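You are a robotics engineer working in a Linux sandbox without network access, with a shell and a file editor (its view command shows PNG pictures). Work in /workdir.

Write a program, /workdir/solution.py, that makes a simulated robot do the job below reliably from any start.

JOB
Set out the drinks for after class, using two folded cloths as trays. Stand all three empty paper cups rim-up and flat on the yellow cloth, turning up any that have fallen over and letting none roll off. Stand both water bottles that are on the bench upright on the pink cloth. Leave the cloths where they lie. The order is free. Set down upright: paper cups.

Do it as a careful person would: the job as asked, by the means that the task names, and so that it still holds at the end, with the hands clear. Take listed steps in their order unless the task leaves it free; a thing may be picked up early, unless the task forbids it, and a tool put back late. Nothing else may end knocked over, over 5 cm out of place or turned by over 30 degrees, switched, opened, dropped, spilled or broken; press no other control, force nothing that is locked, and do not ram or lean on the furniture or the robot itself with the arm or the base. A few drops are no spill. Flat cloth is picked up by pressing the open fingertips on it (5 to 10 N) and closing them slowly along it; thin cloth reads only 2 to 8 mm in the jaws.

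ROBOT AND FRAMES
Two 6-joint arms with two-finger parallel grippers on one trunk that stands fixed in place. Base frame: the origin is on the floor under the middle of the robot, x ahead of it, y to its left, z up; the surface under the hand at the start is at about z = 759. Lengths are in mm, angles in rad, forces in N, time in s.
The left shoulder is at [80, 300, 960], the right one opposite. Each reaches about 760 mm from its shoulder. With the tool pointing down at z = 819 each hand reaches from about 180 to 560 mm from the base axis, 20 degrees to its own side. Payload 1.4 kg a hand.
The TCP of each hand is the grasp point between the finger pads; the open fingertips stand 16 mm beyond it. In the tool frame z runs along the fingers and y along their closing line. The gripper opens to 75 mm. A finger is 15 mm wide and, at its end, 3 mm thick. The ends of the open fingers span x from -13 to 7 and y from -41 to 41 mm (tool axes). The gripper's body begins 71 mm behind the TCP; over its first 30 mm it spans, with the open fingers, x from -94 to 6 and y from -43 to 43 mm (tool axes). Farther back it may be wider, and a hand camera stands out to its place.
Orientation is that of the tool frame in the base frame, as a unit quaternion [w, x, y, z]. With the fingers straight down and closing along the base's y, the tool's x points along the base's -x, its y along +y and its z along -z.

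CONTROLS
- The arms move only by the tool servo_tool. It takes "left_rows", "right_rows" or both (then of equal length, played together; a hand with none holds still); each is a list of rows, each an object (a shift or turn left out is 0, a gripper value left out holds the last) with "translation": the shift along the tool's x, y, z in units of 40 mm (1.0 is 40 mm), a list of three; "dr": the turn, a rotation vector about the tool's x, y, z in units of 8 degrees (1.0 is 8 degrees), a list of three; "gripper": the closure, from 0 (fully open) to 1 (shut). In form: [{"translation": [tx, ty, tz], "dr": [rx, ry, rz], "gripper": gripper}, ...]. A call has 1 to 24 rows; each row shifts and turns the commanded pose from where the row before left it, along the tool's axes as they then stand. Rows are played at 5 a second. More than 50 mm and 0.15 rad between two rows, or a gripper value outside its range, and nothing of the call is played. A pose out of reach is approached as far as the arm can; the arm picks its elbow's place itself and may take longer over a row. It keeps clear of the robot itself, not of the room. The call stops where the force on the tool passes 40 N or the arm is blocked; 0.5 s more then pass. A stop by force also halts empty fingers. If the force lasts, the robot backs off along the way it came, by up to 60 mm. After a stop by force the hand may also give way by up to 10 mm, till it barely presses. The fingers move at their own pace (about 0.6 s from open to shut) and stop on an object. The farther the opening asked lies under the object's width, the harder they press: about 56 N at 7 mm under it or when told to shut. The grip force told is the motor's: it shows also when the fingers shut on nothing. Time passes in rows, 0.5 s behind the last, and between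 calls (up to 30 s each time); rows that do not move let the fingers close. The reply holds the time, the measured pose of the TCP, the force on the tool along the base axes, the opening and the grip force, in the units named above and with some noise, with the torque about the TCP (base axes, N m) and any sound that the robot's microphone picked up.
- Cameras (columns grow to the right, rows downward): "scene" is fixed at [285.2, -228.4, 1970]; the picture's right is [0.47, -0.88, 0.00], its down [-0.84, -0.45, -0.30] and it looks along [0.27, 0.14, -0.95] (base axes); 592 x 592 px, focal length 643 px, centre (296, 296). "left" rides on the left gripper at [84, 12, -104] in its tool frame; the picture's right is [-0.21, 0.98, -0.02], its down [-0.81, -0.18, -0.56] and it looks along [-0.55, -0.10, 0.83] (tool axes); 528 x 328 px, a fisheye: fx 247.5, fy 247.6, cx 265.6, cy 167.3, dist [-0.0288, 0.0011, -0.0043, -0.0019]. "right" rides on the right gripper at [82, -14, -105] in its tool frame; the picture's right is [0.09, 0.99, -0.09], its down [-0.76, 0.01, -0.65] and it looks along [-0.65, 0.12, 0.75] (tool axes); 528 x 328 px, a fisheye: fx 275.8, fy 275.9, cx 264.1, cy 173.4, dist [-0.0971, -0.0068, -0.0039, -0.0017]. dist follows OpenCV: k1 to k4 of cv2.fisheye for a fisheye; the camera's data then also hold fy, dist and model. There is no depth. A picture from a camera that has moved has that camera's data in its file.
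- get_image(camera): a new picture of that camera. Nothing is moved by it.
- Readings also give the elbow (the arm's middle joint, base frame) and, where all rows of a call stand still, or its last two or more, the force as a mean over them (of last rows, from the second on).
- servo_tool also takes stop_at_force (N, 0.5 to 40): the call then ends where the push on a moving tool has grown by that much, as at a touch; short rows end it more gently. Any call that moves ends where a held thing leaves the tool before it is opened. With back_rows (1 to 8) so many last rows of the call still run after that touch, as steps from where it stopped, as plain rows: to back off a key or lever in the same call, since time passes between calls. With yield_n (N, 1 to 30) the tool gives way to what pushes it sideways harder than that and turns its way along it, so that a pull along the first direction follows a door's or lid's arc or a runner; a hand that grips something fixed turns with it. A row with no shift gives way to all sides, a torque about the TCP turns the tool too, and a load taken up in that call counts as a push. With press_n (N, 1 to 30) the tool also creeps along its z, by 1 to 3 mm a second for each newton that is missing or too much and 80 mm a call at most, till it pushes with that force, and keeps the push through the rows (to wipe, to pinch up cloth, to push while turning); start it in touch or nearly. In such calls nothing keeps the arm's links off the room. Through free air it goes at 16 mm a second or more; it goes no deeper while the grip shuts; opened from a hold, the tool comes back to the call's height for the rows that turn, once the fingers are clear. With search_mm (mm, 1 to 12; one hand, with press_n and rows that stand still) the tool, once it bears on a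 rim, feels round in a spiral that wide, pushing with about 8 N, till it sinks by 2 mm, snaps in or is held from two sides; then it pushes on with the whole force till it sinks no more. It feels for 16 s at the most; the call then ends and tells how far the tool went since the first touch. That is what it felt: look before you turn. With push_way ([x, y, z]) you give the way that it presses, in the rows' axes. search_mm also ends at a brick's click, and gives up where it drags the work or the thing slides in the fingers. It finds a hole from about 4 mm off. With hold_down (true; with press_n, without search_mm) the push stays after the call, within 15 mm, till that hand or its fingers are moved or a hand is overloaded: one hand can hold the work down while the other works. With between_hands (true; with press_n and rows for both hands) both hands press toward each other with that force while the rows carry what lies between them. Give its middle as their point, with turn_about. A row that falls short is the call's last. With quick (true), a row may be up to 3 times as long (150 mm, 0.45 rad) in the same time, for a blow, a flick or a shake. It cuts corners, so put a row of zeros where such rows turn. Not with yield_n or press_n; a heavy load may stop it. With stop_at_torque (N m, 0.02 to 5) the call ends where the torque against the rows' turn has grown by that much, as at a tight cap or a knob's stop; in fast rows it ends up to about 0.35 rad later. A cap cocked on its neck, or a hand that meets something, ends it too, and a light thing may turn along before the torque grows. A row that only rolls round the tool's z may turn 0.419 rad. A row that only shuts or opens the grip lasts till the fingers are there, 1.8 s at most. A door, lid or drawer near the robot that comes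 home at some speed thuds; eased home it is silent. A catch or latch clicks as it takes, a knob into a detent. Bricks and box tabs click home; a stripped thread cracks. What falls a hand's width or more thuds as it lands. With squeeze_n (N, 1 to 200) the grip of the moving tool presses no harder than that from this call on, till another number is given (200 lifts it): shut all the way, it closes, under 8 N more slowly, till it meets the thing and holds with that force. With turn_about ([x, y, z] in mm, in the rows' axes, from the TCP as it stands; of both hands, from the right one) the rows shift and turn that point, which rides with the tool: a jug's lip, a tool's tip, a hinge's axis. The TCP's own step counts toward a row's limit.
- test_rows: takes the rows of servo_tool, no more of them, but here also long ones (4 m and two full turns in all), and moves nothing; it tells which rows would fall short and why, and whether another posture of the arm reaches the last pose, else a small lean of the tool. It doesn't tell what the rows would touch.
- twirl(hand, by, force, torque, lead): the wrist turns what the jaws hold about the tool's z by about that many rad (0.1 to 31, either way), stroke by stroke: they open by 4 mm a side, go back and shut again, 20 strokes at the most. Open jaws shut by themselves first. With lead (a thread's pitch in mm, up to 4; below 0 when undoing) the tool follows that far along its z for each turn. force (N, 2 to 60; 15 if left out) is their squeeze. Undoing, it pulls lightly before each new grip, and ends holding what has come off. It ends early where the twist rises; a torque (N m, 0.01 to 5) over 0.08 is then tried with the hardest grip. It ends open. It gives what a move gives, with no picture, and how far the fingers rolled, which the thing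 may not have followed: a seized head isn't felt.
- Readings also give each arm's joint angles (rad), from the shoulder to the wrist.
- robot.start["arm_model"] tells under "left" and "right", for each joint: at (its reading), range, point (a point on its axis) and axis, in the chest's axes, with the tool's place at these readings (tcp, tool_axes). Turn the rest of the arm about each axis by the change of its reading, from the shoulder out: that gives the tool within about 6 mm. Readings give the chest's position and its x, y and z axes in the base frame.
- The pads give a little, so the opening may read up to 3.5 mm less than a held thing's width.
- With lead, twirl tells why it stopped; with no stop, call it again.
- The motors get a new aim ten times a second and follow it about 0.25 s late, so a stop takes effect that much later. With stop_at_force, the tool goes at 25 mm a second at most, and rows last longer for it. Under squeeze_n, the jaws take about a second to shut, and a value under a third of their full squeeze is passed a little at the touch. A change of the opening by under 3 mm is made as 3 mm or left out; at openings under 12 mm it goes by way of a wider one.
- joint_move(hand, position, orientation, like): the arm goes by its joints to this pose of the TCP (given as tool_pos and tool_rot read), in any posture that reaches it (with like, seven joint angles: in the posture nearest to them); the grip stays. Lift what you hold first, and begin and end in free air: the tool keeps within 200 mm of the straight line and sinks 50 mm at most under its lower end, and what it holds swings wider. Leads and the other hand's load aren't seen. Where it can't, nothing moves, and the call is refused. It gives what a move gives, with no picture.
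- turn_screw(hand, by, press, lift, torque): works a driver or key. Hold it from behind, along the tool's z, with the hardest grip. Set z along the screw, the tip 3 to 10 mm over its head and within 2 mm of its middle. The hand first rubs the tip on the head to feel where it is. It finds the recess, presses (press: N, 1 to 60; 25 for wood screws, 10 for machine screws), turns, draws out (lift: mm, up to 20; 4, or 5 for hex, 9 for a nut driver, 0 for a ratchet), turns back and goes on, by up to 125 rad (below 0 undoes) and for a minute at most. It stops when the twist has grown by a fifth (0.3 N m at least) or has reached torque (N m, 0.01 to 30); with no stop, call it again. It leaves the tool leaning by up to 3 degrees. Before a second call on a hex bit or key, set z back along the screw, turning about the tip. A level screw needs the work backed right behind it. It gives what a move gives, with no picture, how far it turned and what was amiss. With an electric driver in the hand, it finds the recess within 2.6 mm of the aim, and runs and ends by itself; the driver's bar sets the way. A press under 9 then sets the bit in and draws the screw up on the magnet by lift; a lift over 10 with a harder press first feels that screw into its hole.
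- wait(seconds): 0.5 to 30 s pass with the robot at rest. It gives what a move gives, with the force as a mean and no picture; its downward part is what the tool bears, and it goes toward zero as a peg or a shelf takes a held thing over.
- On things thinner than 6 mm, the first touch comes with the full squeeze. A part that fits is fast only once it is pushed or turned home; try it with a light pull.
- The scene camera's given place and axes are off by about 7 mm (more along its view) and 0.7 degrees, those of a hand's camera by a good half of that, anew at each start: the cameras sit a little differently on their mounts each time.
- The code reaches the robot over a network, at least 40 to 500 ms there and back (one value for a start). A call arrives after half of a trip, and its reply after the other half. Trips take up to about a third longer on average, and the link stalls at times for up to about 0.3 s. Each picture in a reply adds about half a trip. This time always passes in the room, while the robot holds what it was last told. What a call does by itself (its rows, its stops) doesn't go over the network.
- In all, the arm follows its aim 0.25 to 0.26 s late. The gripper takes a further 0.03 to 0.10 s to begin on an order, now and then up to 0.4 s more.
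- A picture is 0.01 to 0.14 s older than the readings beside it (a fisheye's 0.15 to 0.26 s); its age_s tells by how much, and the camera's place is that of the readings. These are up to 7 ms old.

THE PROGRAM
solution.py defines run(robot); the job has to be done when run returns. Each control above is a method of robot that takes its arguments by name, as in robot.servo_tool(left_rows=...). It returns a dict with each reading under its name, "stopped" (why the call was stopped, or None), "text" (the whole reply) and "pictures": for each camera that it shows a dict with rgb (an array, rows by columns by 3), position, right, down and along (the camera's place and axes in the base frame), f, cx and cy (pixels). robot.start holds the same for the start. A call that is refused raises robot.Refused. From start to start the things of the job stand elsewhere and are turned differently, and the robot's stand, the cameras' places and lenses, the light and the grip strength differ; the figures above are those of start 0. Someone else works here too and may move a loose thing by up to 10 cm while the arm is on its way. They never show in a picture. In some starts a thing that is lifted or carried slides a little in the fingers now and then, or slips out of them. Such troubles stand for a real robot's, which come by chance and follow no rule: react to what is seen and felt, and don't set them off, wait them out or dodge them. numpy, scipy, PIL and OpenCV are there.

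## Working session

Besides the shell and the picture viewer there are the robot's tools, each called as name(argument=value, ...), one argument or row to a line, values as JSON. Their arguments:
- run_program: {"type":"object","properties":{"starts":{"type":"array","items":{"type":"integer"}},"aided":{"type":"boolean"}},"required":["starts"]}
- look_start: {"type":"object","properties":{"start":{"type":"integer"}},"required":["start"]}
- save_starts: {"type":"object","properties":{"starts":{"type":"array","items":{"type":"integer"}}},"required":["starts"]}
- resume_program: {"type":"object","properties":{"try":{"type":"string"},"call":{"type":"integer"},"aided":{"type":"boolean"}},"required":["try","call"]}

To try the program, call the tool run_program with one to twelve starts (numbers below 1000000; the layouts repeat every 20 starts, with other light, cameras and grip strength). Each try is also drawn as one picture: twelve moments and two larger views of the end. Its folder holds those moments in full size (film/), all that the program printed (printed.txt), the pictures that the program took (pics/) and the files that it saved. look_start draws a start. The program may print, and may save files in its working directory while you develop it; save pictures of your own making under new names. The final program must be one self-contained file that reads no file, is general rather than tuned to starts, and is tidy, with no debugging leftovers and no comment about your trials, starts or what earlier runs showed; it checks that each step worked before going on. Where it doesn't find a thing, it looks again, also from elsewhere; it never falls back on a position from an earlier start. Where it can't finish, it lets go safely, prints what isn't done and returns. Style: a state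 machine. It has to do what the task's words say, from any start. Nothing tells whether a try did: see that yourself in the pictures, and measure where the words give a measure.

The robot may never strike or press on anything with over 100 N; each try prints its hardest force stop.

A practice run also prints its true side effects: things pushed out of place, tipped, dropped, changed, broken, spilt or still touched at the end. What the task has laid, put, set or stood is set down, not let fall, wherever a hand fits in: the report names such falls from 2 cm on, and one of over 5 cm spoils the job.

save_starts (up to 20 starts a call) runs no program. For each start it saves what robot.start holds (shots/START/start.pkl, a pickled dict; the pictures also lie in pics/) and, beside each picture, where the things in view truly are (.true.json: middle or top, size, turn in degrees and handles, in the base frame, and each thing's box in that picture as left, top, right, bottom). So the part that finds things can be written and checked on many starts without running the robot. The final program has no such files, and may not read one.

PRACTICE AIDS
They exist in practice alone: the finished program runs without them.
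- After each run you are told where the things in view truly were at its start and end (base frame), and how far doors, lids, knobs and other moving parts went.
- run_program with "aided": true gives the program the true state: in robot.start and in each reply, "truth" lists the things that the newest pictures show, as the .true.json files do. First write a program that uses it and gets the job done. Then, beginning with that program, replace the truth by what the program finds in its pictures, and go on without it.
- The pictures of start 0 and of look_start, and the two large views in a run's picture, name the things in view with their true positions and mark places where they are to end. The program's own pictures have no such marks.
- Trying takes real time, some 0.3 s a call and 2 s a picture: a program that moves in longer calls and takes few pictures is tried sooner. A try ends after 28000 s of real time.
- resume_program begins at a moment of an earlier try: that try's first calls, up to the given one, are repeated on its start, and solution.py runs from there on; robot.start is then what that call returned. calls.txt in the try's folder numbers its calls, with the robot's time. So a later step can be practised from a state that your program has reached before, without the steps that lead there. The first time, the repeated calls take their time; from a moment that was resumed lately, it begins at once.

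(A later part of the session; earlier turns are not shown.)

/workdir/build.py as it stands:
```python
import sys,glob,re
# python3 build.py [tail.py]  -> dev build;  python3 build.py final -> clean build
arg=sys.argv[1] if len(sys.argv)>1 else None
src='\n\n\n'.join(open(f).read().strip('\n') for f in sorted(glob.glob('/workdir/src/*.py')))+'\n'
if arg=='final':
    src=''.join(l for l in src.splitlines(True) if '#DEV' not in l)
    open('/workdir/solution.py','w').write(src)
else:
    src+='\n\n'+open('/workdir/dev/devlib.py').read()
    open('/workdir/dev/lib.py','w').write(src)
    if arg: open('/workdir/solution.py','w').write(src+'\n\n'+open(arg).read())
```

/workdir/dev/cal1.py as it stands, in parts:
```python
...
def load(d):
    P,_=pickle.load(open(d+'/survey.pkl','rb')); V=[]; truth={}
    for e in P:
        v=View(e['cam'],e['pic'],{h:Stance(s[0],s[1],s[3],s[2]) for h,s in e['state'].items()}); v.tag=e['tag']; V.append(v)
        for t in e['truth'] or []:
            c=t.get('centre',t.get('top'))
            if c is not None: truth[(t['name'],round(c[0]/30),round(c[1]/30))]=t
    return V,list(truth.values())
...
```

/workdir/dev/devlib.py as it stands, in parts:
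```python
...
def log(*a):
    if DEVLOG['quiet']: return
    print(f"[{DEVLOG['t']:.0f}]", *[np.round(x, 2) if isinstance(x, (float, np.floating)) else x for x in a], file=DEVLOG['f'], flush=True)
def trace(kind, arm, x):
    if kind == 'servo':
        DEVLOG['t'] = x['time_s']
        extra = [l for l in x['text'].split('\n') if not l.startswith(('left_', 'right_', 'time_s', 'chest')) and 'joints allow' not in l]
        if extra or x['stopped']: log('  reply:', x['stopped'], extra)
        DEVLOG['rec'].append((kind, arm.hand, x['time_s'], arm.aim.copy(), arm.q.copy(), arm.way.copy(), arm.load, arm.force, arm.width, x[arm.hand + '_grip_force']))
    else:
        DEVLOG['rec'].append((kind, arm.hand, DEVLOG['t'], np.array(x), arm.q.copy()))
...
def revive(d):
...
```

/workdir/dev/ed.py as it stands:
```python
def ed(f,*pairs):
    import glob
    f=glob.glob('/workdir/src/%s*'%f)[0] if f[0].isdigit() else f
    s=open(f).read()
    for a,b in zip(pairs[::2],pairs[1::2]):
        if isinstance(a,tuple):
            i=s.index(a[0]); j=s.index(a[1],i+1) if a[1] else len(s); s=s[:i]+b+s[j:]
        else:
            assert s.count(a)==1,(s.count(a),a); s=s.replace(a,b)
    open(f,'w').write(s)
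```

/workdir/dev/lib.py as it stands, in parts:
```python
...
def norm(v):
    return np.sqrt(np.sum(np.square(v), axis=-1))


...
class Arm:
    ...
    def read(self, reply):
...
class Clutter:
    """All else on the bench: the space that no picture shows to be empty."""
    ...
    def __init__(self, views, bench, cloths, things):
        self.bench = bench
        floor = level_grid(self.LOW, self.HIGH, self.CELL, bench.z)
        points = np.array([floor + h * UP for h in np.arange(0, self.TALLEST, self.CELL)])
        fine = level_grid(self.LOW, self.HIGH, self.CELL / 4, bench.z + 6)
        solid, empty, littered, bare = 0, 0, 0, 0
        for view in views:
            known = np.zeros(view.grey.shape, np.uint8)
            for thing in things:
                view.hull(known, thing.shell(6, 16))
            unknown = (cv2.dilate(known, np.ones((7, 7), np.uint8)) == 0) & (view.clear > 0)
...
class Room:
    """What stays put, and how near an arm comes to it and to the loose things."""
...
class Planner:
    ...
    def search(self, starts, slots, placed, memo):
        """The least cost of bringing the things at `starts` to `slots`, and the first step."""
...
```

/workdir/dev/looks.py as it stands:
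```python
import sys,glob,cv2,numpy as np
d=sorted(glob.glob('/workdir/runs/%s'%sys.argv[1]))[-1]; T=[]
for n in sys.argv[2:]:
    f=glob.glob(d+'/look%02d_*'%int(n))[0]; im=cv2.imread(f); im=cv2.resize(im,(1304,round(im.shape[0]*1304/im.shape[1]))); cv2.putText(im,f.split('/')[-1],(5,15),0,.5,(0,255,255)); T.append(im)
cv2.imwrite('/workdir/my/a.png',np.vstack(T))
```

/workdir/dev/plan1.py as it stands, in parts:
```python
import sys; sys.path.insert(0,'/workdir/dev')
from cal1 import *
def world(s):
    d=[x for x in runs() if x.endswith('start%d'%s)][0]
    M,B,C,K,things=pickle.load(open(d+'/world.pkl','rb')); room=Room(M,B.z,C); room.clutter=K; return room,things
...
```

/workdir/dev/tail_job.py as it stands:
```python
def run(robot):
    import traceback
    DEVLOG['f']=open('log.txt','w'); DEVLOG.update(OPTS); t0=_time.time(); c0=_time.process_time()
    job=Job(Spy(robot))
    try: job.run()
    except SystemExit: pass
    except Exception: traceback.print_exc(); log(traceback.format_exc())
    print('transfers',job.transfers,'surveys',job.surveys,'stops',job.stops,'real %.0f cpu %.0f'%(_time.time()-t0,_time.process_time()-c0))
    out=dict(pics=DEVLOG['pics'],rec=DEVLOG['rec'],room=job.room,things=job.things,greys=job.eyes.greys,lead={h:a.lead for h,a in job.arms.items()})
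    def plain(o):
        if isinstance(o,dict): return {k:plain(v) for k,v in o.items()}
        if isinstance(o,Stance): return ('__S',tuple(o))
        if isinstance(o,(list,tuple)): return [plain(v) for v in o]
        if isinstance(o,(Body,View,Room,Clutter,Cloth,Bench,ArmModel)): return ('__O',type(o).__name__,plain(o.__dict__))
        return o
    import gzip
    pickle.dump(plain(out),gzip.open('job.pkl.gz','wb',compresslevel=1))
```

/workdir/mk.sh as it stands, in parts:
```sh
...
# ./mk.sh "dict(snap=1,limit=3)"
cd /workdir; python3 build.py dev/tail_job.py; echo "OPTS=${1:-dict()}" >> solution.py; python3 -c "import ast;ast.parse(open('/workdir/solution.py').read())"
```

```bash
cd /workdir && cat > dev/sum.py <<'E'
import sys,glob,re
import numpy as np
for d in sorted(sum([glob.glob('/workdir/runs/'+a) for a in sys.argv[1:]],[]),key=lambda s:(s.split('_')[0],int(s.split('start')[1]))):
    print('##',d.split('/')[-1]); st=''; L=open(d+'/log.txt').read().split('\n'); hot=False
    for i,l in enumerate(L):
        l=re.sub(r' +',' ',l).replace('[ ','[')
        if '== ' in l:
            st=l.split('== ')[1]
            if st in('survey','recover','retire') : print(l)
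        elif 'TRANSFER' in l: print(re.sub(r'(\d\d+)\.\d+',r'\1',l).split(' z in')[0].replace('TRANSFER','T').replace('[0. 0. 1.]','up'))
        elif 'again' in l:
            v=np.array(re.search(r'again \w+ \[(.*?)\]',l)[1].split(),float); r=l.split(']')[2].split(); sh=float(r[-3]); 
            hot=np.linalg.norm(v)>7 or float(r[0])>6 or sh<.45
            if hot: print(l.replace('again',st),end=' ')
            if hot and not any(k in L[i+1] for k in('vs truth','look')): print()
        elif 'vs truth' in l:
            v=np.array(re.search(r'truth \[(.*?)\]',l)[1].split(),float)
            if hot or np.linalg.norm(v)>5: print(st,'ERR',v.round(),'tilt',l.split('tilt ')[1].split()[0],end=' '); hot=True
        elif 'look ' in l:
            if hot: print(l.split(']')[1])
            hot=False
        elif any(k in l for k in('reply','NOT','CLOTH','Trace','Error','cost inf','refused','NOTE')): print(l[:170])
E
python3 dev/sum.py 014_start{3,5,7,14,8}
```

```text
## 014_start3
[8] == survey
[114] T bottle left cap [644 81 875] [-0. -0. 1.] -> [404 384 887] up
[154] NOT LOCATED left
[178] T cup left foot [710 15 809] [0.72 -0.68 0.14] -> [525. 175. 809] [-0. -0.99 0.12]
[227] T bottle right cap [536 -231 875] [-0.01 -0. 1. ] -> [570. -80. 875] up
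[277] withdraw cup [-15.52 -2.38 -0.9 ] 0.83 tilt 82.61 low -1.44 share 0.79 0.79 like 0.96  look 15
[277] == survey
[384] survey cup [-16.05 -2.36 -0.58] 1.3 tilt 82.46 low -0.95 share 0.91 0.91 like 0.96 
[384] T bottle left cap [569 -86 875 ] [-0. -0.01 1. ] -> [475 324 887] up
[440] T cup right rim [525 172 808] [0.01 -0.99 0.13] -> [446 42 836] up
[491] T cup right rim [658 -146 824 ] [-0.01 -0. 1. ] -> [473 -61 836] up
[498] reach cup [-20.9 -7.08 -1.08] 2.73 tilt 2.79 low -1.92 share 0.18 0.26 like 0.12  look 26
[498] == retire
[505] == survey
[610] survey cup [-0.41 -0.56 2.32] 1.23 tilt 0.79 low 2.56 share 0.12 0.12 like 0 
[610] T cup right rim [494 -322 808] [-0.28 -0.95 0.13] -> [371 -37 836] up
[662] T cup right rim [613 -175 824] [-0.01 -0. 1. ] -> [474 -63 836] up
[705] == survey
## 014_start5
[4] reply: None ['head pan, tilt: [0.192, 0.895]']
[8] reply: None ['head pan, tilt: [0.192, 0.895]']
[8] == survey
[14] reply: None ['head pan, tilt: [0.192, 0.895]']
[19] reply: None ['head pan, tilt: [0.192, 0.895]']
[24] reply: None ['head pan, tilt: [0.192, 0.895]']
[28] reply: None ['head pan, tilt: [0.192, 0.895]']
[32] reply: None ['head pan, tilt: [0.192, 0.895]']
[37] reply: None ['head pan, tilt: [0.192, 0.895]']
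[43] reply: None ['head pan, tilt: [0.192, 0.895]']
[48] reply: None ['head pan, tilt: [0.192, 0.895]']
[53] reply: None ['head pan, tilt: [0.192, 0.895]']
[58] reply: None ['head pan, tilt: [0.192, 0.895]']
[62] reply: None ['head pan, tilt: [0.192, 0.895]']
[67] reply: None ['head pan, tilt: [0.192, 0.895]']
[73] reply: None ['head pan, tilt: [0.192, 0.895]']
[77] reply: None ['head pan, tilt: [0.192, 0.895]']
[82] reply: None ['head pan, tilt: [0.192, 0.895]']
[86] reply: None ['head pan, tilt: [0.192, 0.895]']
[90] reply: None ['head pan, tilt: [0.192, 0.895]']
[97] reply: None ['head pan, tilt: [0.192, 0.895]']
[102] reply: None ['head pan, tilt: [0.192, 0.895]']
[106] reply: None ['head pan, tilt: [0.192, 0.895]']
[111] reply: None ['head pan, tilt: [0.192, 0.895]']
[116] reply: None ['head pan, tilt: [0.192, 0.895]']
[116] T bottle right cap [501 -202 860. ] [-0. -0. 1.] -> [465. -5. 860] up
[143] reply: None ['head pan, tilt: [0.192, 0.895]']
[143] NOT LOCATED left
[147] reply: None ['head pan, tilt: [0.192, 0.895]']
[149] reply: None ['head pan, tilt: [0.192, 0.895]']
[151] reply: None ['head pan, tilt: [0.192, 0.895]']
[152] reply: None ['head pan, tilt: [0.192, 0.895]']
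[154] reply: None ['head pan, tilt: [0.192, 0.895]']
[156] reply: None ['head pan, tilt: [0.192, 0.895]']
[157] reply: None ['head pan, tilt: [0.192, 0.895]']
[157] NOT LOCATED left
[166] reply: None ['head pan, tilt: [0.192, 0.895]']
[167] reply: None ['head pan, tilt: [0.192, 0.895]']
[167] NOT LOCATED left
[172] reply: None ['head pan, tilt: [0.192, 0.895]']
[173] reply: None ['head pan, tilt: [0.192, 0.895]']
[174] reply: None ['head pan, tilt: [0.192, 0.895]']
[176] reply: None ['head pan, tilt: [0.192, 0.895]']
[178] reply: None ['head pan, tilt: [0.192, 0.895]']
[180] reply: None ['head pan, tilt: [0.192, 0.895]']
[180] NOT LOCATED left
[187] reply: None ['head pan, tilt: [0.192, 0.895]']
[187] NOT LOCATED left
[187] T bottle left cap [469 -7.95 860] [0. 0.01 1. ] -> [448 358 872] up
[201] reply: None ['head pan, tilt: [0.192, 0.895]']
[205] reply: None ['head pan, tilt: [0.192, 0.895]']
[207] reply: None ['head pan, tilt: [0.192, 0.895]']
[209] reply: None ['head pan, tilt: [0.192, 0.895]']
[210] reply: None ['head pan, tilt: [0.192, 0.895]']
[212] reply: None ['head pan, tilt: [0.192, 0.895]']
[214] reply: None ['head pan, tilt: [0.192, 0.895]']
[215] reply: None ['head pan, tilt: [0.192, 0.895]']
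[222] reply: None ['head pan, tilt: [0.192, 0.895]']
[226] reply: None ['head pan, tilt: [0.192, 0.895]']
[227] reply: None ['head pan, tilt: [0.192, 0.895]']
[229] reply: None ['head pan, tilt: [0.192, 0.895]']
[231] reply: None ['head pan, tilt: [0.192, 0.895]']
[234] reply: None ['head pan, tilt: [0.192, 0.895]']
[239] reply: None ['head pan, tilt: [0.192, 0.895]']
[239] NOT LOCATED left
[239] T cup right rim [453 -129 805] [0.02 -0.01 1. ] -> [307 -72 816] up
[251] reply: None ['head pan, tilt: [0.192, 0.895]']
[251] NOT LOCATED left
[255] reply: None ['head pan, tilt: [0.192, 0.895]']
[257] reply: None ['head pan, tilt: [0.192, 0.895]']
[260] reply: None ['head pan, tilt: [0.192, 0.895]']
[262] reply: None ['head pan, tilt: [0.192, 0.895]']
[262] NOT LOCATED left
[267] reply: None ['head pan, tilt: [0.192, 0.895]']
[267] NOT LOCATED left
[272] reply: None ['head pan, tilt: [0.192, 0.895]']
[273] reply: None ['head pan, tilt: [0.192, 0.895]']
[275] reply: None ['head pan, tilt: [0.192, 0.895]']
[277] reply: None ['head pan, tilt: [0.192, 0.895]']
[277] NOT LOCATED left
[284] reply: None ['head pan, tilt: [0.192, 0.895]']
[284] NOT LOCATED left
[284] T cup right rim [639 -149 805] [-0.01 -0. 1. ] -> [379 -147 816] up
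[295] reply: None ['head pan, tilt: [0.192, 0.895]']
[295] NOT LOCATED left
[299] reply: None ['head pan, tilt: [0.192, 0.895]']
[301] reply: None ['head pan, tilt: [0.192, 0.895]']
[303] reply: None ['head pan, tilt: [0.192, 0.895]']
[304] reply: None ['head pan, tilt: [0.192, 0.895]']
[307] reply: None ['head pan, tilt: [0.192, 0.895]']
[309] reply: None ['head pan, tilt: [0.192, 0.895]']
[309] NOT LOCATED left
[314] reply: None ['head pan, tilt: [0.192, 0.895]']
[314] NOT LOCATED left
[319] reply: None ['head pan, tilt: [0.192, 0.895]']
[320] reply: None ['head pan, tilt: [0.192, 0.895]']
[321] reply: None ['head pan, tilt: [0.192, 0.895]']
[322] reply: None ['head pan, tilt: [0.192, 0.895]']
[324] reply: None ['head pan, tilt: [0.192, 0.895]']
[327] reply: None ['head pan, tilt: [0.192, 0.895]']
[327] NOT LOCATED left
[333] reply: None ['head pan, tilt: [0.192, 0.895]']
[333] NOT LOCATED left
[333] T bottle left cap [588 18 860] [-0. -0. 1.] -> [361 324. 872] up
[344] reply: None ['head pan, tilt: [0.192, 0.895]']
[349] reply: None ['head pan, tilt: [0.192, 0.895]']
[350] reply: None ['head pan, tilt: [0.192, 0.895]']
[353] reply: None ['head pan, tilt: [0.192, 0.895]']
[354] reply: None ['head pan, tilt: [0.192, 0.895]']
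[356] reply: None ['head pan, tilt: [0.192, 0.895]']
[357] reply: None ['head pan, tilt: [0.192, 0.895]']
[358] reply: None ['head pan, tilt: [0.192, 0.895]']
[365] reply: None ['head pan, tilt: [0.192, 0.895]']
[370] reply: None ['head pan, tilt: [0.192, 0.895]']
[371] reply: None ['head pan, tilt: [0.192, 0.895]']
[372] reply: None ['head pan, tilt: [0.192, 0.895]']
[374] reply: None ['head pan, tilt: [0.192, 0.895]']
[376] reply: None ['head pan, tilt: [0.192, 0.895]']
[378] reply: None ['head pan, tilt: [0.192, 0.895]']
[384] reply: None ['head pan, tilt: [0.192, 0.895]']
[384] T cup left foot [695 -2.76 790] [0.94 0.31 0.13] -> [450. 40. 790] [0.7 -0.7 0.13]
[395] reply: None ['head pan, tilt: [0.192, 0.895]']
[400] reply: None ['head pan, tilt: [0.192, 0.895]']
[401] reply: None ['head pan, tilt: [0.192, 0.895]']
[403] reply: None ['head pan, tilt: [0.192, 0.895]']
[406] reply: None ['head pan, tilt: [0.192, 0.895]']
[408] reply: None ['head pan, tilt: [0.192, 0.895]']
[415] reply: None ['head pan, tilt: [0.192, 0.895]']
[415] carry cup [4.19 -1.06 -13.09] 16.95 tilt 99.85 low 0.71 share 0.47 0.63 like 0.46 carry ERR [-0.  1. -0.] tilt 101  look 28
[422] reply: None ['head pan, tilt: [0.192, 0.895]']
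[423] reply: stopped in row 2 (left hand): the force on the tool passed its limit at 50 N (the readings are from after the stop); the commanded pose is now the measured o
[423] == recover
[423] NOT LOCATED left
[423] place cost inf
[430] reply: None ['head pan, tilt: [0.192, 0.895]', 'stops so far: 1, the hardest at 50 N']
[430] carry cup [-2.79 0.7 -9.31] 3.69 tilt 86.32 low 52.36 share 0.13 0.13 like 0 carry ERR [ 27. -31.  34.] tilt 169  look 30
[436] reply: None ['head pan, tilt: [0.192, 0.895]', 'stops so far: 1, the hardest at 50 N']
[438] reply: None ['head pan, tilt: [0.192, 0.895]', 'stops so far: 1, the hardest at 50 N']
[439] reply: None ['head pan, tilt: [0.192, 0.895]', 'stops so far: 1, the hardest at 50 N']
[440] reply: None ['head pan, tilt: [0.192, 0.895]', 'stops so far: 1, the hardest at 50 N']
[442] reply: None ['head pan, tilt: [0.192, 0.895]', 'stops so far: 1, the hardest at 50 N']
[445] reply: None ['head pan, tilt: [0.192, 0.895]', 'stops so far: 1, the hardest at 50 N']
[446] reply: stopped in row 2 (left hand): the force on the tool passed its limit at 48 N (the readings are from after the stop); the commanded pose is now the measured o
[446] == recover
[446] NOT LOCATED left
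[446] recover cup [-4.44 4.78 -5.97] 1.3 tilt 72.3 low 45.61 share 0.16 0.16 like 0 recover ERR [ 14. -16.  34.] tilt 175  look 31
[446] place cost inf
[452] reply: None ['head pan, tilt: [0.192, 0.895]', 'stops so far: 2, the hardest at 50 N']
[452] carry cup [2.69 -1.92 -10.43] 4.68 tilt 90.06 low 30.99 share 0.18 0.18 like 0 carry ERR [ 18. -20.  10.] tilt 130  look 32
[460] reply: None ['head pan, tilt: [0.192, 0.895]', 'stops so far: 2, the hardest at 50 N']
[461] reply: None ['head pan, tilt: [0.192, 0.895]', 'stops so far: 2, the hardest at 50 N']
[462] reply: None ['head pan, tilt: [0.192, 0.895]', 'stops so far: 2, the hardest at 50 N']
[463] reply: stopped in row 2 (left hand): the force on the tool passed its limit at 42 N (the readings are from after the stop); the commanded pose is now the measured o
[463] == recover
[463] NOT LOCATED left
[463] recover cup [6.82 5.17 -46.68] 2.86 tilt 75.12 low 14.44 share 0.18 0.45 like 0.38 recover ERR [-2. 10. -7.] tilt 123  look 33
[468] reply: None ['head pan, tilt: [0.192, 0.895]', 'stops so far: 3, the hardest at 50 N']
[468] carry cup [-0.41 -1.99 8.66] 3.49 tilt 103.83 low -67.8 share 0.14 0.14 like 0 carry ERR [-59.  -6. -65.] tilt 180  look 34
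[473] reply: None ['head pan, tilt: [0.192, 0.895]', 'stops so far: 3, the hardest at 50 N']
[476] reply: None ['head pan, tilt: [0.192, 0.895]', 'stops so far: 3, the hardest at 50 N']
[476] == retire
[481] reply: None ['head pan, tilt: [0.192, 0.895]', 'stops so far: 3, the hardest at 50 N']
[481] == survey
[486] reply: None ['head pan, tilt: [0.192, 0.895]', 'stops so far: 3, the hardest at 50 N']
[492] reply: None ['head pan, tilt: [0.192, 0.895]', 'stops so far: 3, the hardest at 50 N']
[497] reply: None ['head pan, tilt: [0.192, 0.895]', 'stops so far: 3, the hardest at 50 N']
[501] reply: None ['head pan, tilt: [0.192, 0.895]', 'stops so far: 3, the hardest at 50 N']
[506] reply: None ['head pan, tilt: [0.192, 0.895]', 'stops so far: 3, the hardest at 50 N']
[510] reply: None ['head pan, tilt: [0.192, 0.895]', 'stops so far: 3, the hardest at 50 N']
[517] reply: None ['head pan, tilt: [0.192, 0.895]', 'stops so far: 3, the hardest at 50 N']
[522] reply: None ['head pan, tilt: [0.192, 0.895]', 'stops so far: 3, the hardest at 50 N']
[526] reply: None ['head pan, tilt: [0.192, 0.895]', 'stops so far: 3, the hardest at 50 N']
[531] reply: None ['head pan, tilt: [0.192, 0.895]', 'stops so far: 3, the hardest at 50 N']
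[536] reply: None ['head pan, tilt: [0.192, 0.895]', 'stops so far: 3, the hardest at 50 N']
[540] reply: None ['head pan, tilt: [0.192, 0.895]', 'stops so far: 3, the hardest at 50 N']
[546] reply: None ['head pan, tilt: [0.192, 0.895]', 'stops so far: 3, the hardest at 50 N']
[551] reply: None ['head pan, tilt: [0.192, 0.895]', 'stops so far: 3, the hardest at 50 N']
[555] reply: None ['head pan, tilt: [0.192, 0.895]', 'stops so far: 3, the hardest at 50 N']
[560] reply: None ['head pan, tilt: [0.192, 0.895]', 'stops so far: 3, the hardest at 50 N']
[564] reply: None ['head pan, tilt: [0.192, 0.895]', 'stops so far: 3, the hardest at 50 N']
[570] reply: None ['head pan, tilt: [0.192, 0.895]', 'stops so far: 3, the hardest at 50 N']
[576] reply: None ['head pan, tilt: [0.192, 0.895]', 'stops so far: 3, the hardest at 50 N']
[580] reply: None ['head pan, tilt: [0.192, 0.895]', 'stops so far: 3, the hardest at 50 N']
[585] reply: None ['head pan, tilt: [0.192, 0.895]', 'stops so far: 3, the hardest at 50 N']
[590] reply: None ['head pan, tilt: [0.192, 0.895]', 'stops so far: 3, the hardest at 50 N']
[590] NOT LOCATED left
[590] T cup left foot [457 84 806] [0.01 0. -1. ] -> [330. 160. 790] [0.7 -0.7 0.13]
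[604] reply: None ['head pan, tilt: [0.192, 0.895]', 'stops so far: 3, the hardest at 50 N']
[606] reply: None ['head pan, tilt: [0.192, 0.895]', 'stops so far: 3, the hardest at 50 N']
[610] reply: None ['head pan, tilt: [0.192, 0.895]', 'stops so far: 3, the hardest at 50 N']
[612] reply: None ['head pan, tilt: [0.192, 0.895]', 'stops so far: 3, the hardest at 50 N']
[613] reply: None ['head pan, tilt: [0.192, 0.895]', 'stops so far: 3, the hardest at 50 N']
[617] reply: None ['head pan, tilt: [0.192, 0.895]', 'stops so far: 3, the hardest at 50 N']
[619] reply: None ['head pan, tilt: [0.192, 0.895]', 'stops so far: 3, the hardest at 50 N']
lift ERR [5. 2. 0.] tilt 180  look 36
[627] reply: None ['head pan, tilt: [0.192, 0.895]', 'stops so far: 3, the hardest at 50 N']
[628] reply: None ['head pan, tilt: [0.192, 0.895]', 'stops so far: 3, the hardest at 50 N']
[628] carry cup [4.81 6.4 -1.14] 6.2 tilt 87.3 low 27.9 share 0.54 0.54 like 0.37 carry ERR [1. 4. 0.] tilt 84  look 37
[633] reply: None ['head pan, tilt: [0.192, 0.895]', 'stops so far: 3, the hardest at 50 N']
[634] reply: None ['head pan, tilt: [0.192, 0.895]', 'stops so far: 3, the hardest at 50 N']
[636] reply: None ['head pan, tilt: [0.192, 0.895]', 'stops so far: 3, the hardest at 50 N']
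[637] reply: None ['head pan, tilt: [0.192, 0.895]', 'stops so far: 3, the hardest at 50 N']
[639] reply: None ['head pan, tilt: [0.192, 0.895]', 'stops so far: 3, the hardest at 50 N']
[642] reply: None ['head pan, tilt: [0.192, 0.895]', 'stops so far: 3, the hardest at 50 N']
[650] reply: None ['head pan, tilt: [0.192, 0.895]', 'stops so far: 3, the hardest at 50 N']
[650] T cup right rim [330 158 787] [0.69 -0.72 0.09] -> [279 -170 816] up
[660] reply: None ['head pan, tilt: [0.192, 0.895]', 'stops so far: 3, the hardest at 50 N']
[664] reply: None ['head pan, tilt: [0.192, 0.895]', 'stops so far: 3, the hardest at 50 N']
[666] reply: None ['head pan, tilt: [0.192, 0.895]', 'stops so far: 3, the hardest at 50 N']
[667] reply: None ['head pan, tilt: [0.192, 0.895]', 'stops so far: 3, the hardest at 50 N']
[670] reply: None ['head pan, tilt: [0.192, 0.895]', 'stops so far: 3, the hardest at 50 N']
[672] reply: None ['head pan, tilt: [0.192, 0.895]', 'stops so far: 3, the hardest at 50 N']
[681] reply: None ['head pan, tilt: [0.192, 0.895]', 'stops so far: 3, the hardest at 50 N']
[684] reply: None ['head pan, tilt: [0.192, 0.895]', 'stops so far: 3, the hardest at 50 N']
[688] reply: None ['head pan, tilt: [0.192, 0.895]', 'stops so far: 3, the hardest at 50 N']
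[690] reply: None ['head pan, tilt: [0.192, 0.895]', 'stops so far: 3, the hardest at 50 N']
[691] reply: None ['head pan, tilt: [0.192, 0.895]', 'stops so far: 3, the hardest at 50 N']
[693] reply: None ['head pan, tilt: [0.192, 0.895]', 'stops so far: 3, the hardest at 50 N']
[696] reply: None ['head pan, tilt: [0.192, 0.895]', 'stops so far: 3, the hardest at 50 N']
[702] reply: None ['head pan, tilt: [0.192, 0.895]', 'stops so far: 3, the hardest at 50 N']
[702] == survey
[710] reply: None ['head pan, tilt: [0.192, 0.895]', 'stops so far: 3, the hardest at 50 N']
[716] reply: None ['head pan, tilt: [0.192, 0.895]', 'stops so far: 3, the hardest at 50 N']
[720] reply: None ['head pan, tilt: [0.192, 0.895]', 'stops so far: 3, the hardest at 50 N']
[724] reply: None ['head pan, tilt: [0.192, 0.895]', 'stops so far: 3, the hardest at 50 N']
[729] reply: None ['head pan, tilt: [0.192, 0.895]', 'stops so far: 3, the hardest at 50 N']
[733] reply: None ['head pan, tilt: [0.192, 0.895]', 'stops so far: 3, the hardest at 50 N']
[740] reply: None ['head pan, tilt: [0.192, 0.895]', 'stops so far: 3, the hardest at 50 N']
[745] reply: None ['head pan, tilt: [0.192, 0.895]', 'stops so far: 3, the hardest at 50 N']
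[749] reply: None ['head pan, tilt: [0.192, 0.895]', 'stops so far: 3, the hardest at 50 N']
[754] reply: None ['head pan, tilt: [0.192, 0.895]', 'stops so far: 3, the hardest at 50 N']
[759] reply: None ['head pan, tilt: [0.192, 0.895]', 'stops so far: 3, the hardest at 50 N']
[763] reply: None ['head pan, tilt: [0.192, 0.895]', 'stops so far: 3, the hardest at 50 N']
[769] reply: None ['head pan, tilt: [0.192, 0.895]', 'stops so far: 3, the hardest at 50 N']
[774] reply: None ['head pan, tilt: [0.192, 0.895]', 'stops so far: 3, the hardest at 50 N']
[778] reply: None ['head pan, tilt: [0.192, 0.895]', 'stops so far: 3, the hardest at 50 N']
[782] reply: None ['head pan, tilt: [0.192, 0.895]', 'stops so far: 3, the hardest at 50 N']
[786] reply: None ['head pan, tilt: [0.192, 0.895]', 'stops so far: 3, the hardest at 50 N']
[793] reply: None ['head pan, tilt: [0.192, 0.895]', 'stops so far: 3, the hardest at 50 N']
[798] reply: None ['head pan, tilt: [0.192, 0.895]', 'stops so far: 3, the hardest at 50 N']
[803] reply: None ['head pan, tilt: [0.192, 0.895]', 'stops so far: 3, the hardest at 50 N']
[808] reply: None ['head pan, tilt: [0.192, 0.895]', 'stops so far: 3, the hardest at 50 N']
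[812] reply: None ['head pan, tilt: [0.192, 0.895]', 'stops so far: 3, the hardest at 50 N']
[812] NOT LOCATED left
## 014_start7
[8] == survey
[106] T bottle left cap [622 10 867] [-0. -0. 1.] -> [467 395 879] up
[144] NOT LOCATED left
[167] T bottle right cap [710 -312 868. ] [0.01 0. 1. ] -> [495. 70. 868] up
[176] NOT LOCATED right
[190] NOT LOCATED right
[200] NOT LOCATED right
[212] NOT LOCATED right
[218] T cup right rim [613 -164 812] [-0.01 -0. 1. ] -> [455 -234 823] up
[259] T bottle left cap [493 74 867] [-0. -0.01 1. ] -> [386 386 879] up
lift ERR [-1.  3.  6.] tilt 0  look 17
[302] T cup right rim [740 -239 812] [0.02 0.01 1. ] -> [513 -145 823] up
[344] T cup right rim [677 -122 799] [0.57 -0.81 0.14] -> [410 -137 824] up
[383] NOT LOCATED right
[388] == survey
## 014_start8
[8] == survey
[124] T cup left rim [625 139 795. ] [-0.81 0.57 0.12] -> [440 8.11 828] up
[197] T bottle right cap [728 -228 865] [-0. -0. 1.] -> [525. 100. 866] up
[209] NOT LOCATED right
[226] NOT LOCATED right
[234] NOT LOCATED right
[247] NOT LOCATED right
[255] T bottle left cap [726 113 866] [-0. -0. 1.] -> [569 350 878] up
[268] NOT LOCATED left
[282] NOT LOCATED left
[289] NOT LOCATED left
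[304] NOT LOCATED left
[311] T bottle left cap [525 99 866] [0. 0.01 1. ] -> [481 342 878 ] up
[364] T cup right rim [742 -29 818] [-0.01 -0. 1. ] -> [368 -65 828] up
[399] NOT LOCATED right
[412] NOT LOCATED right
[419] withdraw cup [7.72 -5.29 -0.85] 1.87 tilt 84.06 low -1.76 share 0.85 0.85 like 0.95  look 25
[419] == survey
[537] survey cup [7.66 -5.26 -0.66] 2.07 tilt 83.94 low -1.44 share 0.91 0.91 like 0.97 
## 014_start14
[8] == survey
[118] T bottle right cap [676 -181 862 ] [0. -0.01 1. ] -> [555. -95. 862] up
[142] NOT LOCATED right
[159] NOT LOCATED right
[164] NOT LOCATED right
[179] NOT LOCATED right
[185] NOT LOCATED right
[185] withdraw cup [-10.31 2.24 -2.63] 6.33 tilt 0.44 low 0.56 share 0.63 0.78 like 0.71 
[185] == survey
[297] NOT LOCATED right
[297] survey cup [-8.81 2.01 -3.53] 5.98 tilt 1.18 low -0.72 share 0.74 0.74 like 0.79 
[297] T bottle left cap [558 -95 861] [-0. -0. 1.] -> [463. 360 874] up
[312] NOT LOCATED right
[327] NOT LOCATED right
[334] NOT LOCATED right
[347] NOT LOCATED right
[352] NOT LOCATED right
[352] T bottle left cap [658 181 861] up -> [407 288 874 ] up
[362] NOT LOCATED right
reach ERR [-1. -1. -5.] tilt 0  look 11
[377] NOT LOCATED right
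[383] NOT LOCATED right
[395] NOT LOCATED right
[401] NOT LOCATED right
[401] T cup left rim [685 257 814] [-0.01 0. 1. ] -> [434 77 825] up
[410] NOT LOCATED right
[423] NOT LOCATED right
[429] NOT LOCATED right
[440] NOT LOCATED right
[447] NOT LOCATED right
[447] T cup right rim [672 -47 814] [-0.01 -0. 1. ] -> [527 26. 825] up
[493] NOT LOCATED right
[493] T cup right rim [640 -242 813] [-0.02 -0.01 1. ] -> [439. -28 825] up
[539] NOT LOCATED right
[539] == survey
[652] NOT LOCATED right
```

```bash
cd /workdir && python3 - <<'E'
import sys; sys.path.insert(0,'/workdir/dev')
from ed import ed
ed('dev/sum.py',"        if '== ' in l:","        if 'reply: None' in l and ('head pan' in l or 'stops so' in l) or 'NOT LOC' in l: continue\n        if '== ' in l:")
ed('dev/devlib.py',"'time_s', 'chest'))","'time_s', 'chest', 'head pan', 'stops so'))")
E
python3 dev/sum.py 014_start{2,11,12}; cat dev/plan2.py; cat dev/plan1.py
```

```text
## 014_start2
[9] == survey
[127] T cup left rim [602 -4.12 813] [-0. -0. 1.] -> [441 477 825] up
[201] T cup right foot [614 -276 793] [0.73 -0.67 0.13] -> [345. -200. 794] [0.7 0.7 0.11]
[227] lift cup [1.9 4.97 -10.92] 20.24 tilt 101.35 low 5.73 share 0.52 0.69 like 0.28 lift ERR [-2.  2.  2.] tilt 99  look 7
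[255] T cup left rim [342 -195 793] [0.66 0.74 0.13] -> [399 381 825 ] up
[313] T bottle left cap [562 224 863. ] [-0. -0. 1.] -> [461 42 874] up
[368] T bottle right cap [504 -174 863] [-0. -0.01 1. ] -> [420. -37 874] up
[424] == survey
## 014_start11
[8] == survey
[122] T cup left rim [619 286 790] [-0.28 0.95 0.14] -> [525 380 817] up
[186] T bottle right cap [527 -69 858 ] [-0. -0. 1.] -> [402 51 870] up
carry ERR [-0. -0.  6.] tilt 1  look 8
[239] let_go bottle [-8.59 -1.1 3.36] 7.08 tilt 6.95 low 10.1 share 0.56 0.72 like 0.66 let_go ERR [-2.  4.  7.] tilt 3  look 9
[246] withdraw cup [-18.54 -1.92 -0.21] 1.47 tilt 82.49 low -0.88 share 0.48 0.85 like 0.73 
[246] == survey
[362] survey cup [-18.37 -1.8 -0.22] 1.69 tilt 82.58 low -0.99 share 0.24 0.93 like 0.87 
[362] survey bottle [1.36 -3.92 -5.46] 7.27 tilt 2.98 low 6.24 share 0.95 0.95 like 0.86 
[362] T cup left rim [626 37 806] [-0. -0. 1.] -> [420 385 817] up
[416] T cup right rim [420 -81 789] [-0.98 -0.13 0.13] -> [645. -110. 806] up
[469] T cup left rim [644 -109 806] [-0. 0. 1.] -> [479 475 817] up
[496] == recover
[496] == recover
[496] == recover
[496] == recover
[496] == recover
[496] == recover
[496] == recover
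[496] == recover
[496] == recover
[496] == recover
[496] == recover
[496] == recover
[496] == recover
[496] == recover
## 014_start12
[9] == survey
[130] T cup left rim [620 58 811] [-0.01 -0. 1. ] -> [340 -1.26 822 ] up
[198] T bottle right cap [592 -214 865] [-0.01 -0. 1. ] -> [555. -35. 865] up
[259] T bottle left cap [557 -33 865 ] [-0.01 0.01 1. ] -> [413 326 877] up
[316] let_go bottle [-5.63 -0.64 -4.9 ] 1.61 tilt 2.0 low 7.66 share 0.66 0.66 like 0.53  look 14
[323] T cup right foot [691. -189 793] [0.98 -0.16 0.13] -> [570. -65. 794] [0. 0.99 0.11]
[371] let_go cup [-7.66 4.74 -3.45] 3.75 tilt 83.43 low -1.62 share 0.73 0.73 like 0.47  look 19
[379] T cup left rim [563 -61 793] [-0.06 0.99 0.11] -> [406 78 823] up
[436] T bottle left cap [626 294 865] [-0. -0. 1.] -> [415 238 877] up
[488] let_go bottle [-3.36 -3.88 -6.39] 2.84 tilt 3.17 low 4.84 share 0.7 0.7 like 0.25  look 29
[495] T cup left foot [683 225 793] [0.67 -0.73 0.13] -> [555. 175. 794] [-0. -0.99 0.11]
[545] T cup right rim [549 173 792] [-0.02 -0.99 0.12] -> [441. -20 822 ] up
[602] == survey
import sys; sys.path.insert(0,'/workdir/dev')
from plan1 import *
for s,xy in ((4,(739,-184)),(8,(776,-114)),(9,(743,-114)),(38,(449,-370)),(38,(816,89))):
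    room,things=world(s); thing=min(things,key=lambda t:norm(t.middle[:2]-xy)); grips=cup_grips(thing); res=[]
    frames=frame_along(thing.axis)@turn(2,np.arange(72)*5*DEG)
    for hand in HANDS:
        for g,grip in enumerate(grips):
            p,R=tool_pose(thing,frames,grip); out=frames@grip.out
            q=ik(hand,np.stack([p,p+out,p+LIFT*UP],1),R[:,None])
            short=norm(fk(hand,q)[0]-np.stack([p,p+out,p+LIFT*UP],1))
            read=room.models[hand].readings(q,rounds=2); slack=joint_room(read)
            c,r=room.balls(hand,q,grip.opening); a=(room.distance(hand,c)-r); b=(c[...,2]-room.z-r); own=(thing.distance(c[:,:2])-r)[...,r>16]
            for k in range(72):
                res.append((min(slack[k].min()*50-short[k].max(),a[k].min(),b[k].min(),own[k].min()),hand,g,grip.name,k*5,'slack',slack[k],'short',short[k].round(),'clut',a[k].min(1).round(),a[k].min(0).argmin()-len(r),'bench',b[k].min(1).round(),b[k].min(0).argmin()-len(r),own[k].min().round(),q[k,0]))
    print(s,thing.foot,thing.axis)
    for name in('rim','foot'):
        for e in sorted([e for e in res if e[3]==name],key=lambda e:-e[0])[:3]: print('  %.0f'%e[0],*e[1:])
for g in grips: print(g.name,g.p,g.R[:,2],g.out)
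import sys; sys.path.insert(0,'/workdir/dev')
from cal1 import *
def world(s):
    d=[x for x in runs() if x.endswith('start%d'%s)][0]
    M,B,C,K,things=pickle.load(open(d+'/world.pkl','rb')); room=Room(M,B.z,C); room.clutter=K; return room,things
if __name__=='__main__':
  for s in map(int,sys.argv[1:]):
    room,things=world(s); t0=time.time(); out=[]
    for k in range(12):
        P=Planner(room,things)
        if not P.starts: break
        t=P.next_transfer()
        if k==0: c0=P.cost; t1=time.time()-t0
        if t is None: out.append('STUCK %s'%[(x.thing.middle.round(),x.thing.axis.round(2),len(x.keys)) for x in P.starts]); break
        out.append('%s%s:%s.%s>%s'%(t.thing.NAME[0],'L' if t.thing.tilt>.5 else '',t.pick.hand[0],t.pick.grip.name,'goal' if t.goal.lowest()>room.z+5 else '(%d,%d%s)'%(*t.goal.middle[:2],'L' if t.goal.tilt>1 else '')))
        things=[t.goal if x is t.thing else x for x in things]
    print(s,'%.1f %.1fs %.1fs'%(c0,t1,time.time()-t0),' '.join(out),flush=True)
```

```bash
cd /workdir && cat > dev/mkworld.py <<'E'
# worlds/NAME_k.pkl = (room, things) at each survey of a run
import sys,os; sys.path.insert(0,'/workdir/dev')
from cal1 import *
os.makedirs('/workdir/worlds',exist_ok=True)
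for d in sorted(sum([glob.glob('/workdir/runs/'+a) for a in sys.argv[1:]],[])):
    J=revive(d); S=[e for e in J['pics'] if e[1]=='stock']
    for k,e in ((0,S[0]),(1,S[-1])):
        room=copy.copy(J['room']); room.clutter=Clutter(e[5],J['room'].clutter.bench,room.cloths.values(),e[4]); room.clutter.bench=None
        pickle.dump((room,e[4]),open('/workdir/worlds/%s_%s.pkl'%(d.split('/')[-1].replace('_start','-'),'az'[k]),'wb'))
E
python3 build.py; time python3 dev/mkworld.py '014*'; du -sh worlds runs; df -h . | tail -1
python3 - <<'E'
import sys; sys.path.insert(0,'/workdir/dev')
from ed import ed
ed('dev/plan1.py','''def world(s):
''','''def world(s):
    if '-' in str(s): return pickle.load(open('/workdir/worlds/%s.pkl'%s,'rb'))
    s=int(s)
''','''room=Room(M,B.z,C);''','''room=Room(M,B.z,C)
    for c in C.values():
        if not hasattr(c,'angle'): c.middle=c.middle[:2]; c.angle=0.; c.corner=c.corner-c.middle
   ''','map(int,sys.argv[1:])','sys.argv[1:]')
ed('dev/plan2.py','''for s,xy in ((4,(739,-184)),(8,(776,-114)),(9,(743,-114)),(38,(449,-370)),(38,(816,89))):
''','''for a in sys.argv[1:]:
    s,*xy=a.split(','); xy=np.array(xy,float)
''',"for g in grips: print(g.name,g.p,g.R[:,2],g.out)","")
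E
python3 dev/plan1.py 014-2_a 014-2_z 014-8_a 014-8_z 014-11_a 014-11_z 9 38; python3 dev/plan2.py 014-2_z,675,181 014-8_a,776,-117 9,743,-114 38,816,89
```

```text
151M	worlds
4.3G	runs
/dev/vda        252G  6.0G   76G   8% /
real	0m51.128s
user	0m49.861s
sys	0m1.536s
Traceback (most recent call last):
  File "/workdir/dev/plan1.py", line 15, in <module>
    P=Planner(room,things)
  File "/workdir/dev/lib.py", line 1462, in __init__
    self.layouts[kind] = [(cost, [Site(slot, self.grips[kind], room) for slot in slots])
                                  ~~~~^^^^^^^^^^^^^^^^^^^^^^^^^^^^^^
  File "/workdir/dev/lib.py", line 1364, in __init__
    gaps = np.minimum(room.distance(hand, centres), centres[..., 2] - room.z + 2) - radii
                      ~~~~~~~~~~~~~^^^^^^^^^^^^^^^
  File "/workdir/dev/lib.py", line 1270, in distance
    gaps = [self.clutter.distance(points), np.maximum(x - 190, SIDE[hand] * y - 100),
            ~~~~~~~~~~~~~~~~~~~~~^^^^^^^^
  File "/workdir/dev/lib.py", line 1233, in distance
    cells = (points - np.r_[self.LOW, self.bench.z]) / self.CELL
                                      ^^^^^^^^^^^^
AttributeError: 'NoneType' object has no attribute 'z'
Traceback (most recent call last):
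  File "/workdir/dev/plan2.py", line 13, in <module>
    c,r=room.balls(hand,q,grip.opening); a=(room.distance(hand,c)-r); b=(c[...,2]-room.z-r); own=(thing.distance(c[:,:2])-r)[...,r>16]
                                            ~~~~~~~~~~~~~^^^^^^^^
  File "/workdir/dev/lib.py", line 1270, in distance
    gaps = [self.clutter.distance(points), np.maximum(x - 190, SIDE[hand] * y - 100),
            ~~~~~~~~~~~~~~~~~~~~~^^^^^^^^
  File "/workdir/dev/lib.py", line 1233, in distance
    cells = (points - np.r_[self.LOW, self.bench.z]) / self.CELL
                                      ^^^^^^^^^^^^
AttributeError: 'NoneType' object has no attribute 'z'
```

```bash
cd /workdir && python3 - <<'E'
import sys; sys.path.insert(0,'/workdir/dev')
from ed import ed
ed('60','        self.bench = bench\n','        self.z = bench.z\n','self.LOW, self.bench.z]','self.LOW, self.z]')
ed('dev/plan1.py',"    if '-' in str(s): return pickle.load(open('/workdir/worlds/%s.pkl'%s,'rb'))","""    if '-' in str(s):
        room,things=pickle.load(open('/workdir/worlds/%s.pkl'%s,'rb')); room.clutter.z=room.z; return room,things""","room.clutter=K;","room.clutter=K; K.z=B.z;")
ed('dev/tail_job.py',"room=job.room,","room=job.room,bench=job.eyes.bench,")
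ed('dev/mkworld.py',"J['room'].clutter.bench","J.get('bench') or J['room'].clutter.bench","; room.clutter.bench=None","")
E
python3 build.py; python3 dev/plan1.py 014-2_a 014-2_z 014-8_a 014-8_z 014-11_a 014-11_z 9 38; python3 dev/plan2.py 014-2_z,675,181 014-8_a,776,-117 9,743,-114 38,816,89
```

```text
014-2_a 37.6 3.4s 13.6s c:l.rim>goal cL:r.foot>(345,-199L) cL:l.rim>goal b:l.cap>goal b:r.cap>goal STUCK [(array([676., 182., 794.]), array([ 0.6 , -0.79,  0.13]), 19)]
014-2_z 30.1 1.4s 1.4s STUCK [(array([676., 182., 794.]), array([ 0.61, -0.79,  0.13]), 19)]
014-8_a 12.2 5.6s 21.5s cL:l.rim>goal b:l.cap>goal b:r.cap>(525,100) b:l.cap>goal c:r.rim>goal cL:r.foot>(600,-5L) cL:l.rim>goal
014-8_z 30.0 2.6s 2.6s STUCK [(array([ 783., -119.,  795.]), array([0.61, 0.78, 0.11]), 0)]
014-11_a 8.5 2.8s 8.7s cL:l.rim>goal b:r.cap>goal c:l.rim>goal cL:r.rim>(645,-110) c:l.rim>goal b:l.cap>goal
014-11_z 6.4 1.5s 3.8s c:l.rim>goal cL:r.rim>(645,-110) c:l.rim>goal b:l.cap>goal
9 35.3 5.4s 19.1s b:l.cap>goal cL:l.rim>goal c:l.rim>goal b:r.cap>goal STUCK [(array([ 743., -114.,  792.]), array([ 0.12, -0.98,  0.13]), 0)]
38 39.4 3.2s 12.9s cL:r.foot>(585,-20L) cL:l.rim>goal b:r.cap>goal b:l.cap>goal c:r.rim>goal STUCK [(array([816.,  89., 801.]), array([0.92, 0.39, 0.12]), 0)]
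014-2_z [640.86 226.66 786.6 ] [ 0.61 -0.79  0.13]
  -65 right 0 rim 5 slack [-0.3 -0.3 -0.3] short [50. 19. 44.] clut [25. 24. 54.] -11 bench [37. 35. 65.] -11 54.0 [ 0.44  1.76  0.24 -0.44  0.53  1.32]
  -65 right 0 rim 0 slack [-0.3 -0.3 -0.3] short [50. 19. 46.] clut [35. 38. 64.] -11 bench [47. 50. 75.] -20 55.0 [ 0.45  1.73  0.24 -0.31  0.51  1.3 ]
  -67 right 0 rim 10 slack [-0.3 -0.3 -0.3] short [52. 23. 45.] clut [15. 10. 43.] -11 bench [27. 22. 55.] -11 56.0 [ 0.44  1.8   0.24 -0.57  0.54  1.34]
  11 left 35 foot 185 slack [0.33 0.31 0.25] short [0. 0. 0.] clut [55. 93. 87.] -11 bench [11. 56. 43.] -84 29.0 [-0.09  1.18  0.76  0.77 -0.31  0.77]
  9 left 33 foot 175 slack [0.61 0.63 0.58] short [0. 0. 0.] clut [ 9. 40. 33.] -11 bench [11. 51. 43.] -82 34.0 [ 0.02  1.1   1.05  0.44 -0.71  0.7 ]
  9 left 33 foot 185 slack [0.86 0.86 0.83] short [0. 0. 0.] clut [ 9. 41. 34.] -11 bench [11. 51. 43.] -84 34.0 [-0.01  0.99  1.3   0.18 -0.59  0.72]
014-8_a [ 741.28 -161.91  788.44] [0.58 0.81 0.11]
  -125 left 9 rim 355 slack [-0.22 -0.22 -0.22] short [114.  88. 109.] clut [32. 32. 58.] -11 bench [44. 44. 70.] -11 106.0 [-0.3   1.75  0.24 -0.43 -0.64 -1.34]
  -125 left 9 rim 0 slack [-0.22 -0.22 -0.22] short [114.  87. 110.] clut [40. 43. 66.] -11 bench [51. 55. 77.] -18 106.0 [-0.3   1.72  0.24 -0.3  -0.63 -1.3 ]
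  -127 left 9 rim 350 slack [-0.22 -0.22 -0.22] short [116.  91. 110.] clut [27. 24. 50.] -4 bench [36. 33. 62.] -11 107.0 [-0.29  1.78  0.24 -0.57 -0.66 -1.37]
  -0 right 33 foot 160 slack [ 0.1   0.53 -0.01] short [0. 0. 0.] clut [41. 30. 41.] -11 bench [ 1. 39. 33.] -82 35.0 [ 0.16  1.45  0.42  0.41  0.36 -0.74]
  -2 right 33 foot 155 slack [0.37 0.68 0.35] short [0. 0. 0.] clut [42. 31. 42.] -11 bench [-2. 34. 30.] -82 35.0 [ 0.17  1.34  0.69  0.21  0.3  -0.78]
  -4 right 32 foot 160 slack [ 0.1   0.62 -0.01] short [0. 0. 0.] clut [41.  3. 41.] -11 bench [ 1. -4. 33.] -82 35.0 [ 0.16  1.45  0.42  0.41  0.36 -0.74]
9 [735.92 -58.84 784.35] [ 0.12 -0.98  0.13]
  -5 right 0 rim 350 slack [0.41 0.73 0.44] short [0. 0. 0.] clut [-5.  4.  1.] -33 bench [52. 67. 84.] -20 19.0 [ 0.06  1.32  0.99 -0.48  0.34  1.3 ]
  -7 right 0 rim 345 slack [0.31 0.69 0.33] short [0. 0. 0.] clut [-7. 14. -0.] -33 bench [58. 76. 90.] -20 19.0 [ 0.06  1.32  0.9  -0.31  0.32  1.29]
  -7 right 9 rim 125 slack [-0.12  0.28 -0.14] short [0. 0. 0.] clut [ 5. -7.  8.] -26 bench [-6. 28. 26.] -83 19.0 [0.06 1.45 0.51 0.57 0.24 1.57]
  -9 right 21 foot 50 slack [0.02 0.49 0.02] short [0. 0. 0.] clut [71. 52. 70.] -10 bench [-9. 20. 23.] -82 18.0 [ 0.36  1.4   0.65  0.23  0.12 -1.51]
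  -9 right 37 foot 230 slack [0.01 0.39 0.01] short [0. 0. 0.] clut [58. 55. 72.] -10 bench [-9. 20. 23.] -84 21.0 [ 0.35  1.4   0.64  0.26 -0.29  1.62]
  -10 right 23 foot 55 slack [-0.17  0.35 -0.13] short [0. 0. 0.] clut [60. 49. 64.] -10 bench [-10.  12.  22.] -81 29.0 [ 0.46  1.54  0.45  0.23 -0.32 -1.47]
38 [761.37  65.53 794.02] [0.92 0.39 0.12]
  -268 left 9 rim 0 slack [-0.08 -0.08 -0.08] short [236. 264. 235.] clut [45. 45. 67.] -18 bench [56. 56. 78.] -18 101.0 [-0.03  1.64  0.24  0.22 -1.43 -0.83]
  -269 left 9 rim 355 slack [-0.38 -0.38 -0.38] short [232. 250. 228.] clut [57. 55. 78.] -4 bench [68. 66. 90.] -4 104.0 [-0.02  1.72  0.24 -0.5  -1.46 -1.44]
  -284 left 9 rim 5 slack [-0.08 -0.08 -0.08] short [251. 280. 251.] clut [41. 45. 63.] -18 bench [53. 57. 74.] -18 106.0 [-0.03  1.6   0.24  0.59 -1.37 -0.53]
  -8 left 33 foot 135 slack [0.13 0.68 0.17] short [0. 0. 0.] clut [33. 27. 33.] -32 bench [-8. 20. 24.] -82 33.0 [-0.29  1.53  0.45  0.05  0.05 -0.93]
  -10 left 33 foot 130 slack [0.28 0.75 0.32] short [0. 0. 0.] clut [33. 24. 33.] -31 bench [-10.  16.  22.] -82 33.0 [-0.27  1.49  0.6  -0.11  0.   -0.98]
  -11 left 33 foot 125 slack [0.36 0.8  0.41] short [0. 0. 0.] clut [34. 23. 34.] -31 bench [-11.  12.  21.] -82 33.0 [-0.26  1.48  0.68 -0.23 -0.04 -1.03]
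```

```bash
cd /workdir && for d in runs/013_start{0,2} runs/014_start*; do awk -v d=$d '/TRANSFER/{f=($0~/foot/); if(f){sub(/.*z in thing/,"");printf "\n%s z %s ",substr(d,6),$0}} f&&/closed/{printf "w %s ",$3} f&&/== /{st=$3} f&&/again/&&st!="withdraw"&&st!="survey"{s=$0; sub(/.*tilt /,"",s); split(s,a," "); printf "%s:%.0f/%.0f ",st,a[1],a[3]}' $d/log.txt; done; echo; grep -h "guess cup" runs/014_start{2,3,4,5,10,12,15}/log.txt | awk '{print $(NF-4),$(NF-3),$(NF-2)}' | tr '\n' ';'; python3 dev/looks.py 014_start2 7 8; python3 - <<'E'
import cv2,numpy as np
a=cv2.imread('/workdir/my/a.png'); b=cv2.imread('/workdir/runs/014_start5/look28_carry.jpg'); cv2.imwrite('/workdir/my/a.png',np.vstack([a[:400],b]))
E
```

```text
013_start0 z  [0.93 0.   0.37] reach:82/0 w 57.6 lift:84/25 carry:83/32 let_go:83/-1 
013_start2 z  [1.   0.   0.03] reach:82/-0 w 57.2 lift:95/4 carry:97/13 let_go:83/0 
014_start12 z  [0.74 0.   0.67] reach:83/-0 w 50.2 lift:87/22 carry:82/36 let_go:83/-2 
014_start12 z  [0.74 0.   0.67] reach:83/-1 w 51.2 lift:84/29 carry:84/27 let_go:83/-2 
014_start15 z  [1.   0.   0.03] reach:84/-1 w 53.0 lift:84/26 carry:85/30 let_go:83/-0 
014_start2 z  [1.   0.   0.03] reach:82/-0 w 57.6 lift:101/6 carry:87/27 let_go:83/0 
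014_start3 z  [0.74 0.   0.67] reach:83/-1 w 61.8 lift:83/35 carry:83/32 let_go:83/-1 
014_start4 z  [0.74 0.   0.67] reach:84/-4 w 61.9 lift:84/24 carry:84/28 let_go:81/-0 
014_start5 z  [0.74 0.   0.67] reach:83/-0 w 52.9 lift:87/22 carry:100/1 recover:82/26 carry:86/52 recover:72/46 carry:90/31 recover:75/14 carry:104/-68 
014_start5 z  [0.93 0.   0.37] reach:179/0 w 50.8 lift:176/33 carry:87/28 let_go:85/-5 
[114.42 30.5 43.5;[114.77 30.59 43.76;30.48 44.25 0.2;[111.83 32.89 46.91;[111.98 32.74 47.11;32.83 47.57 0.2;[111.83 32.83 47.11;[106.69 32.61 46.89;32.6 47.35 0.2;[107.03 32.7 46.39;[104.88 29.66 42.91;29.72 43.36 0.2;30.38 43.04 0.2;29.72 43.04 0.2;30.8 45.12 0.2;[105.41 30.91 44.73;[105.64 31.2 44.29;29.18 42.63 0.2;[107.5 29.44 41.84;[106.6 29.7 41.96;[120.81 29.18 41.72;[120.29 29.18 41.68;29.03 42.14 0.2;
```

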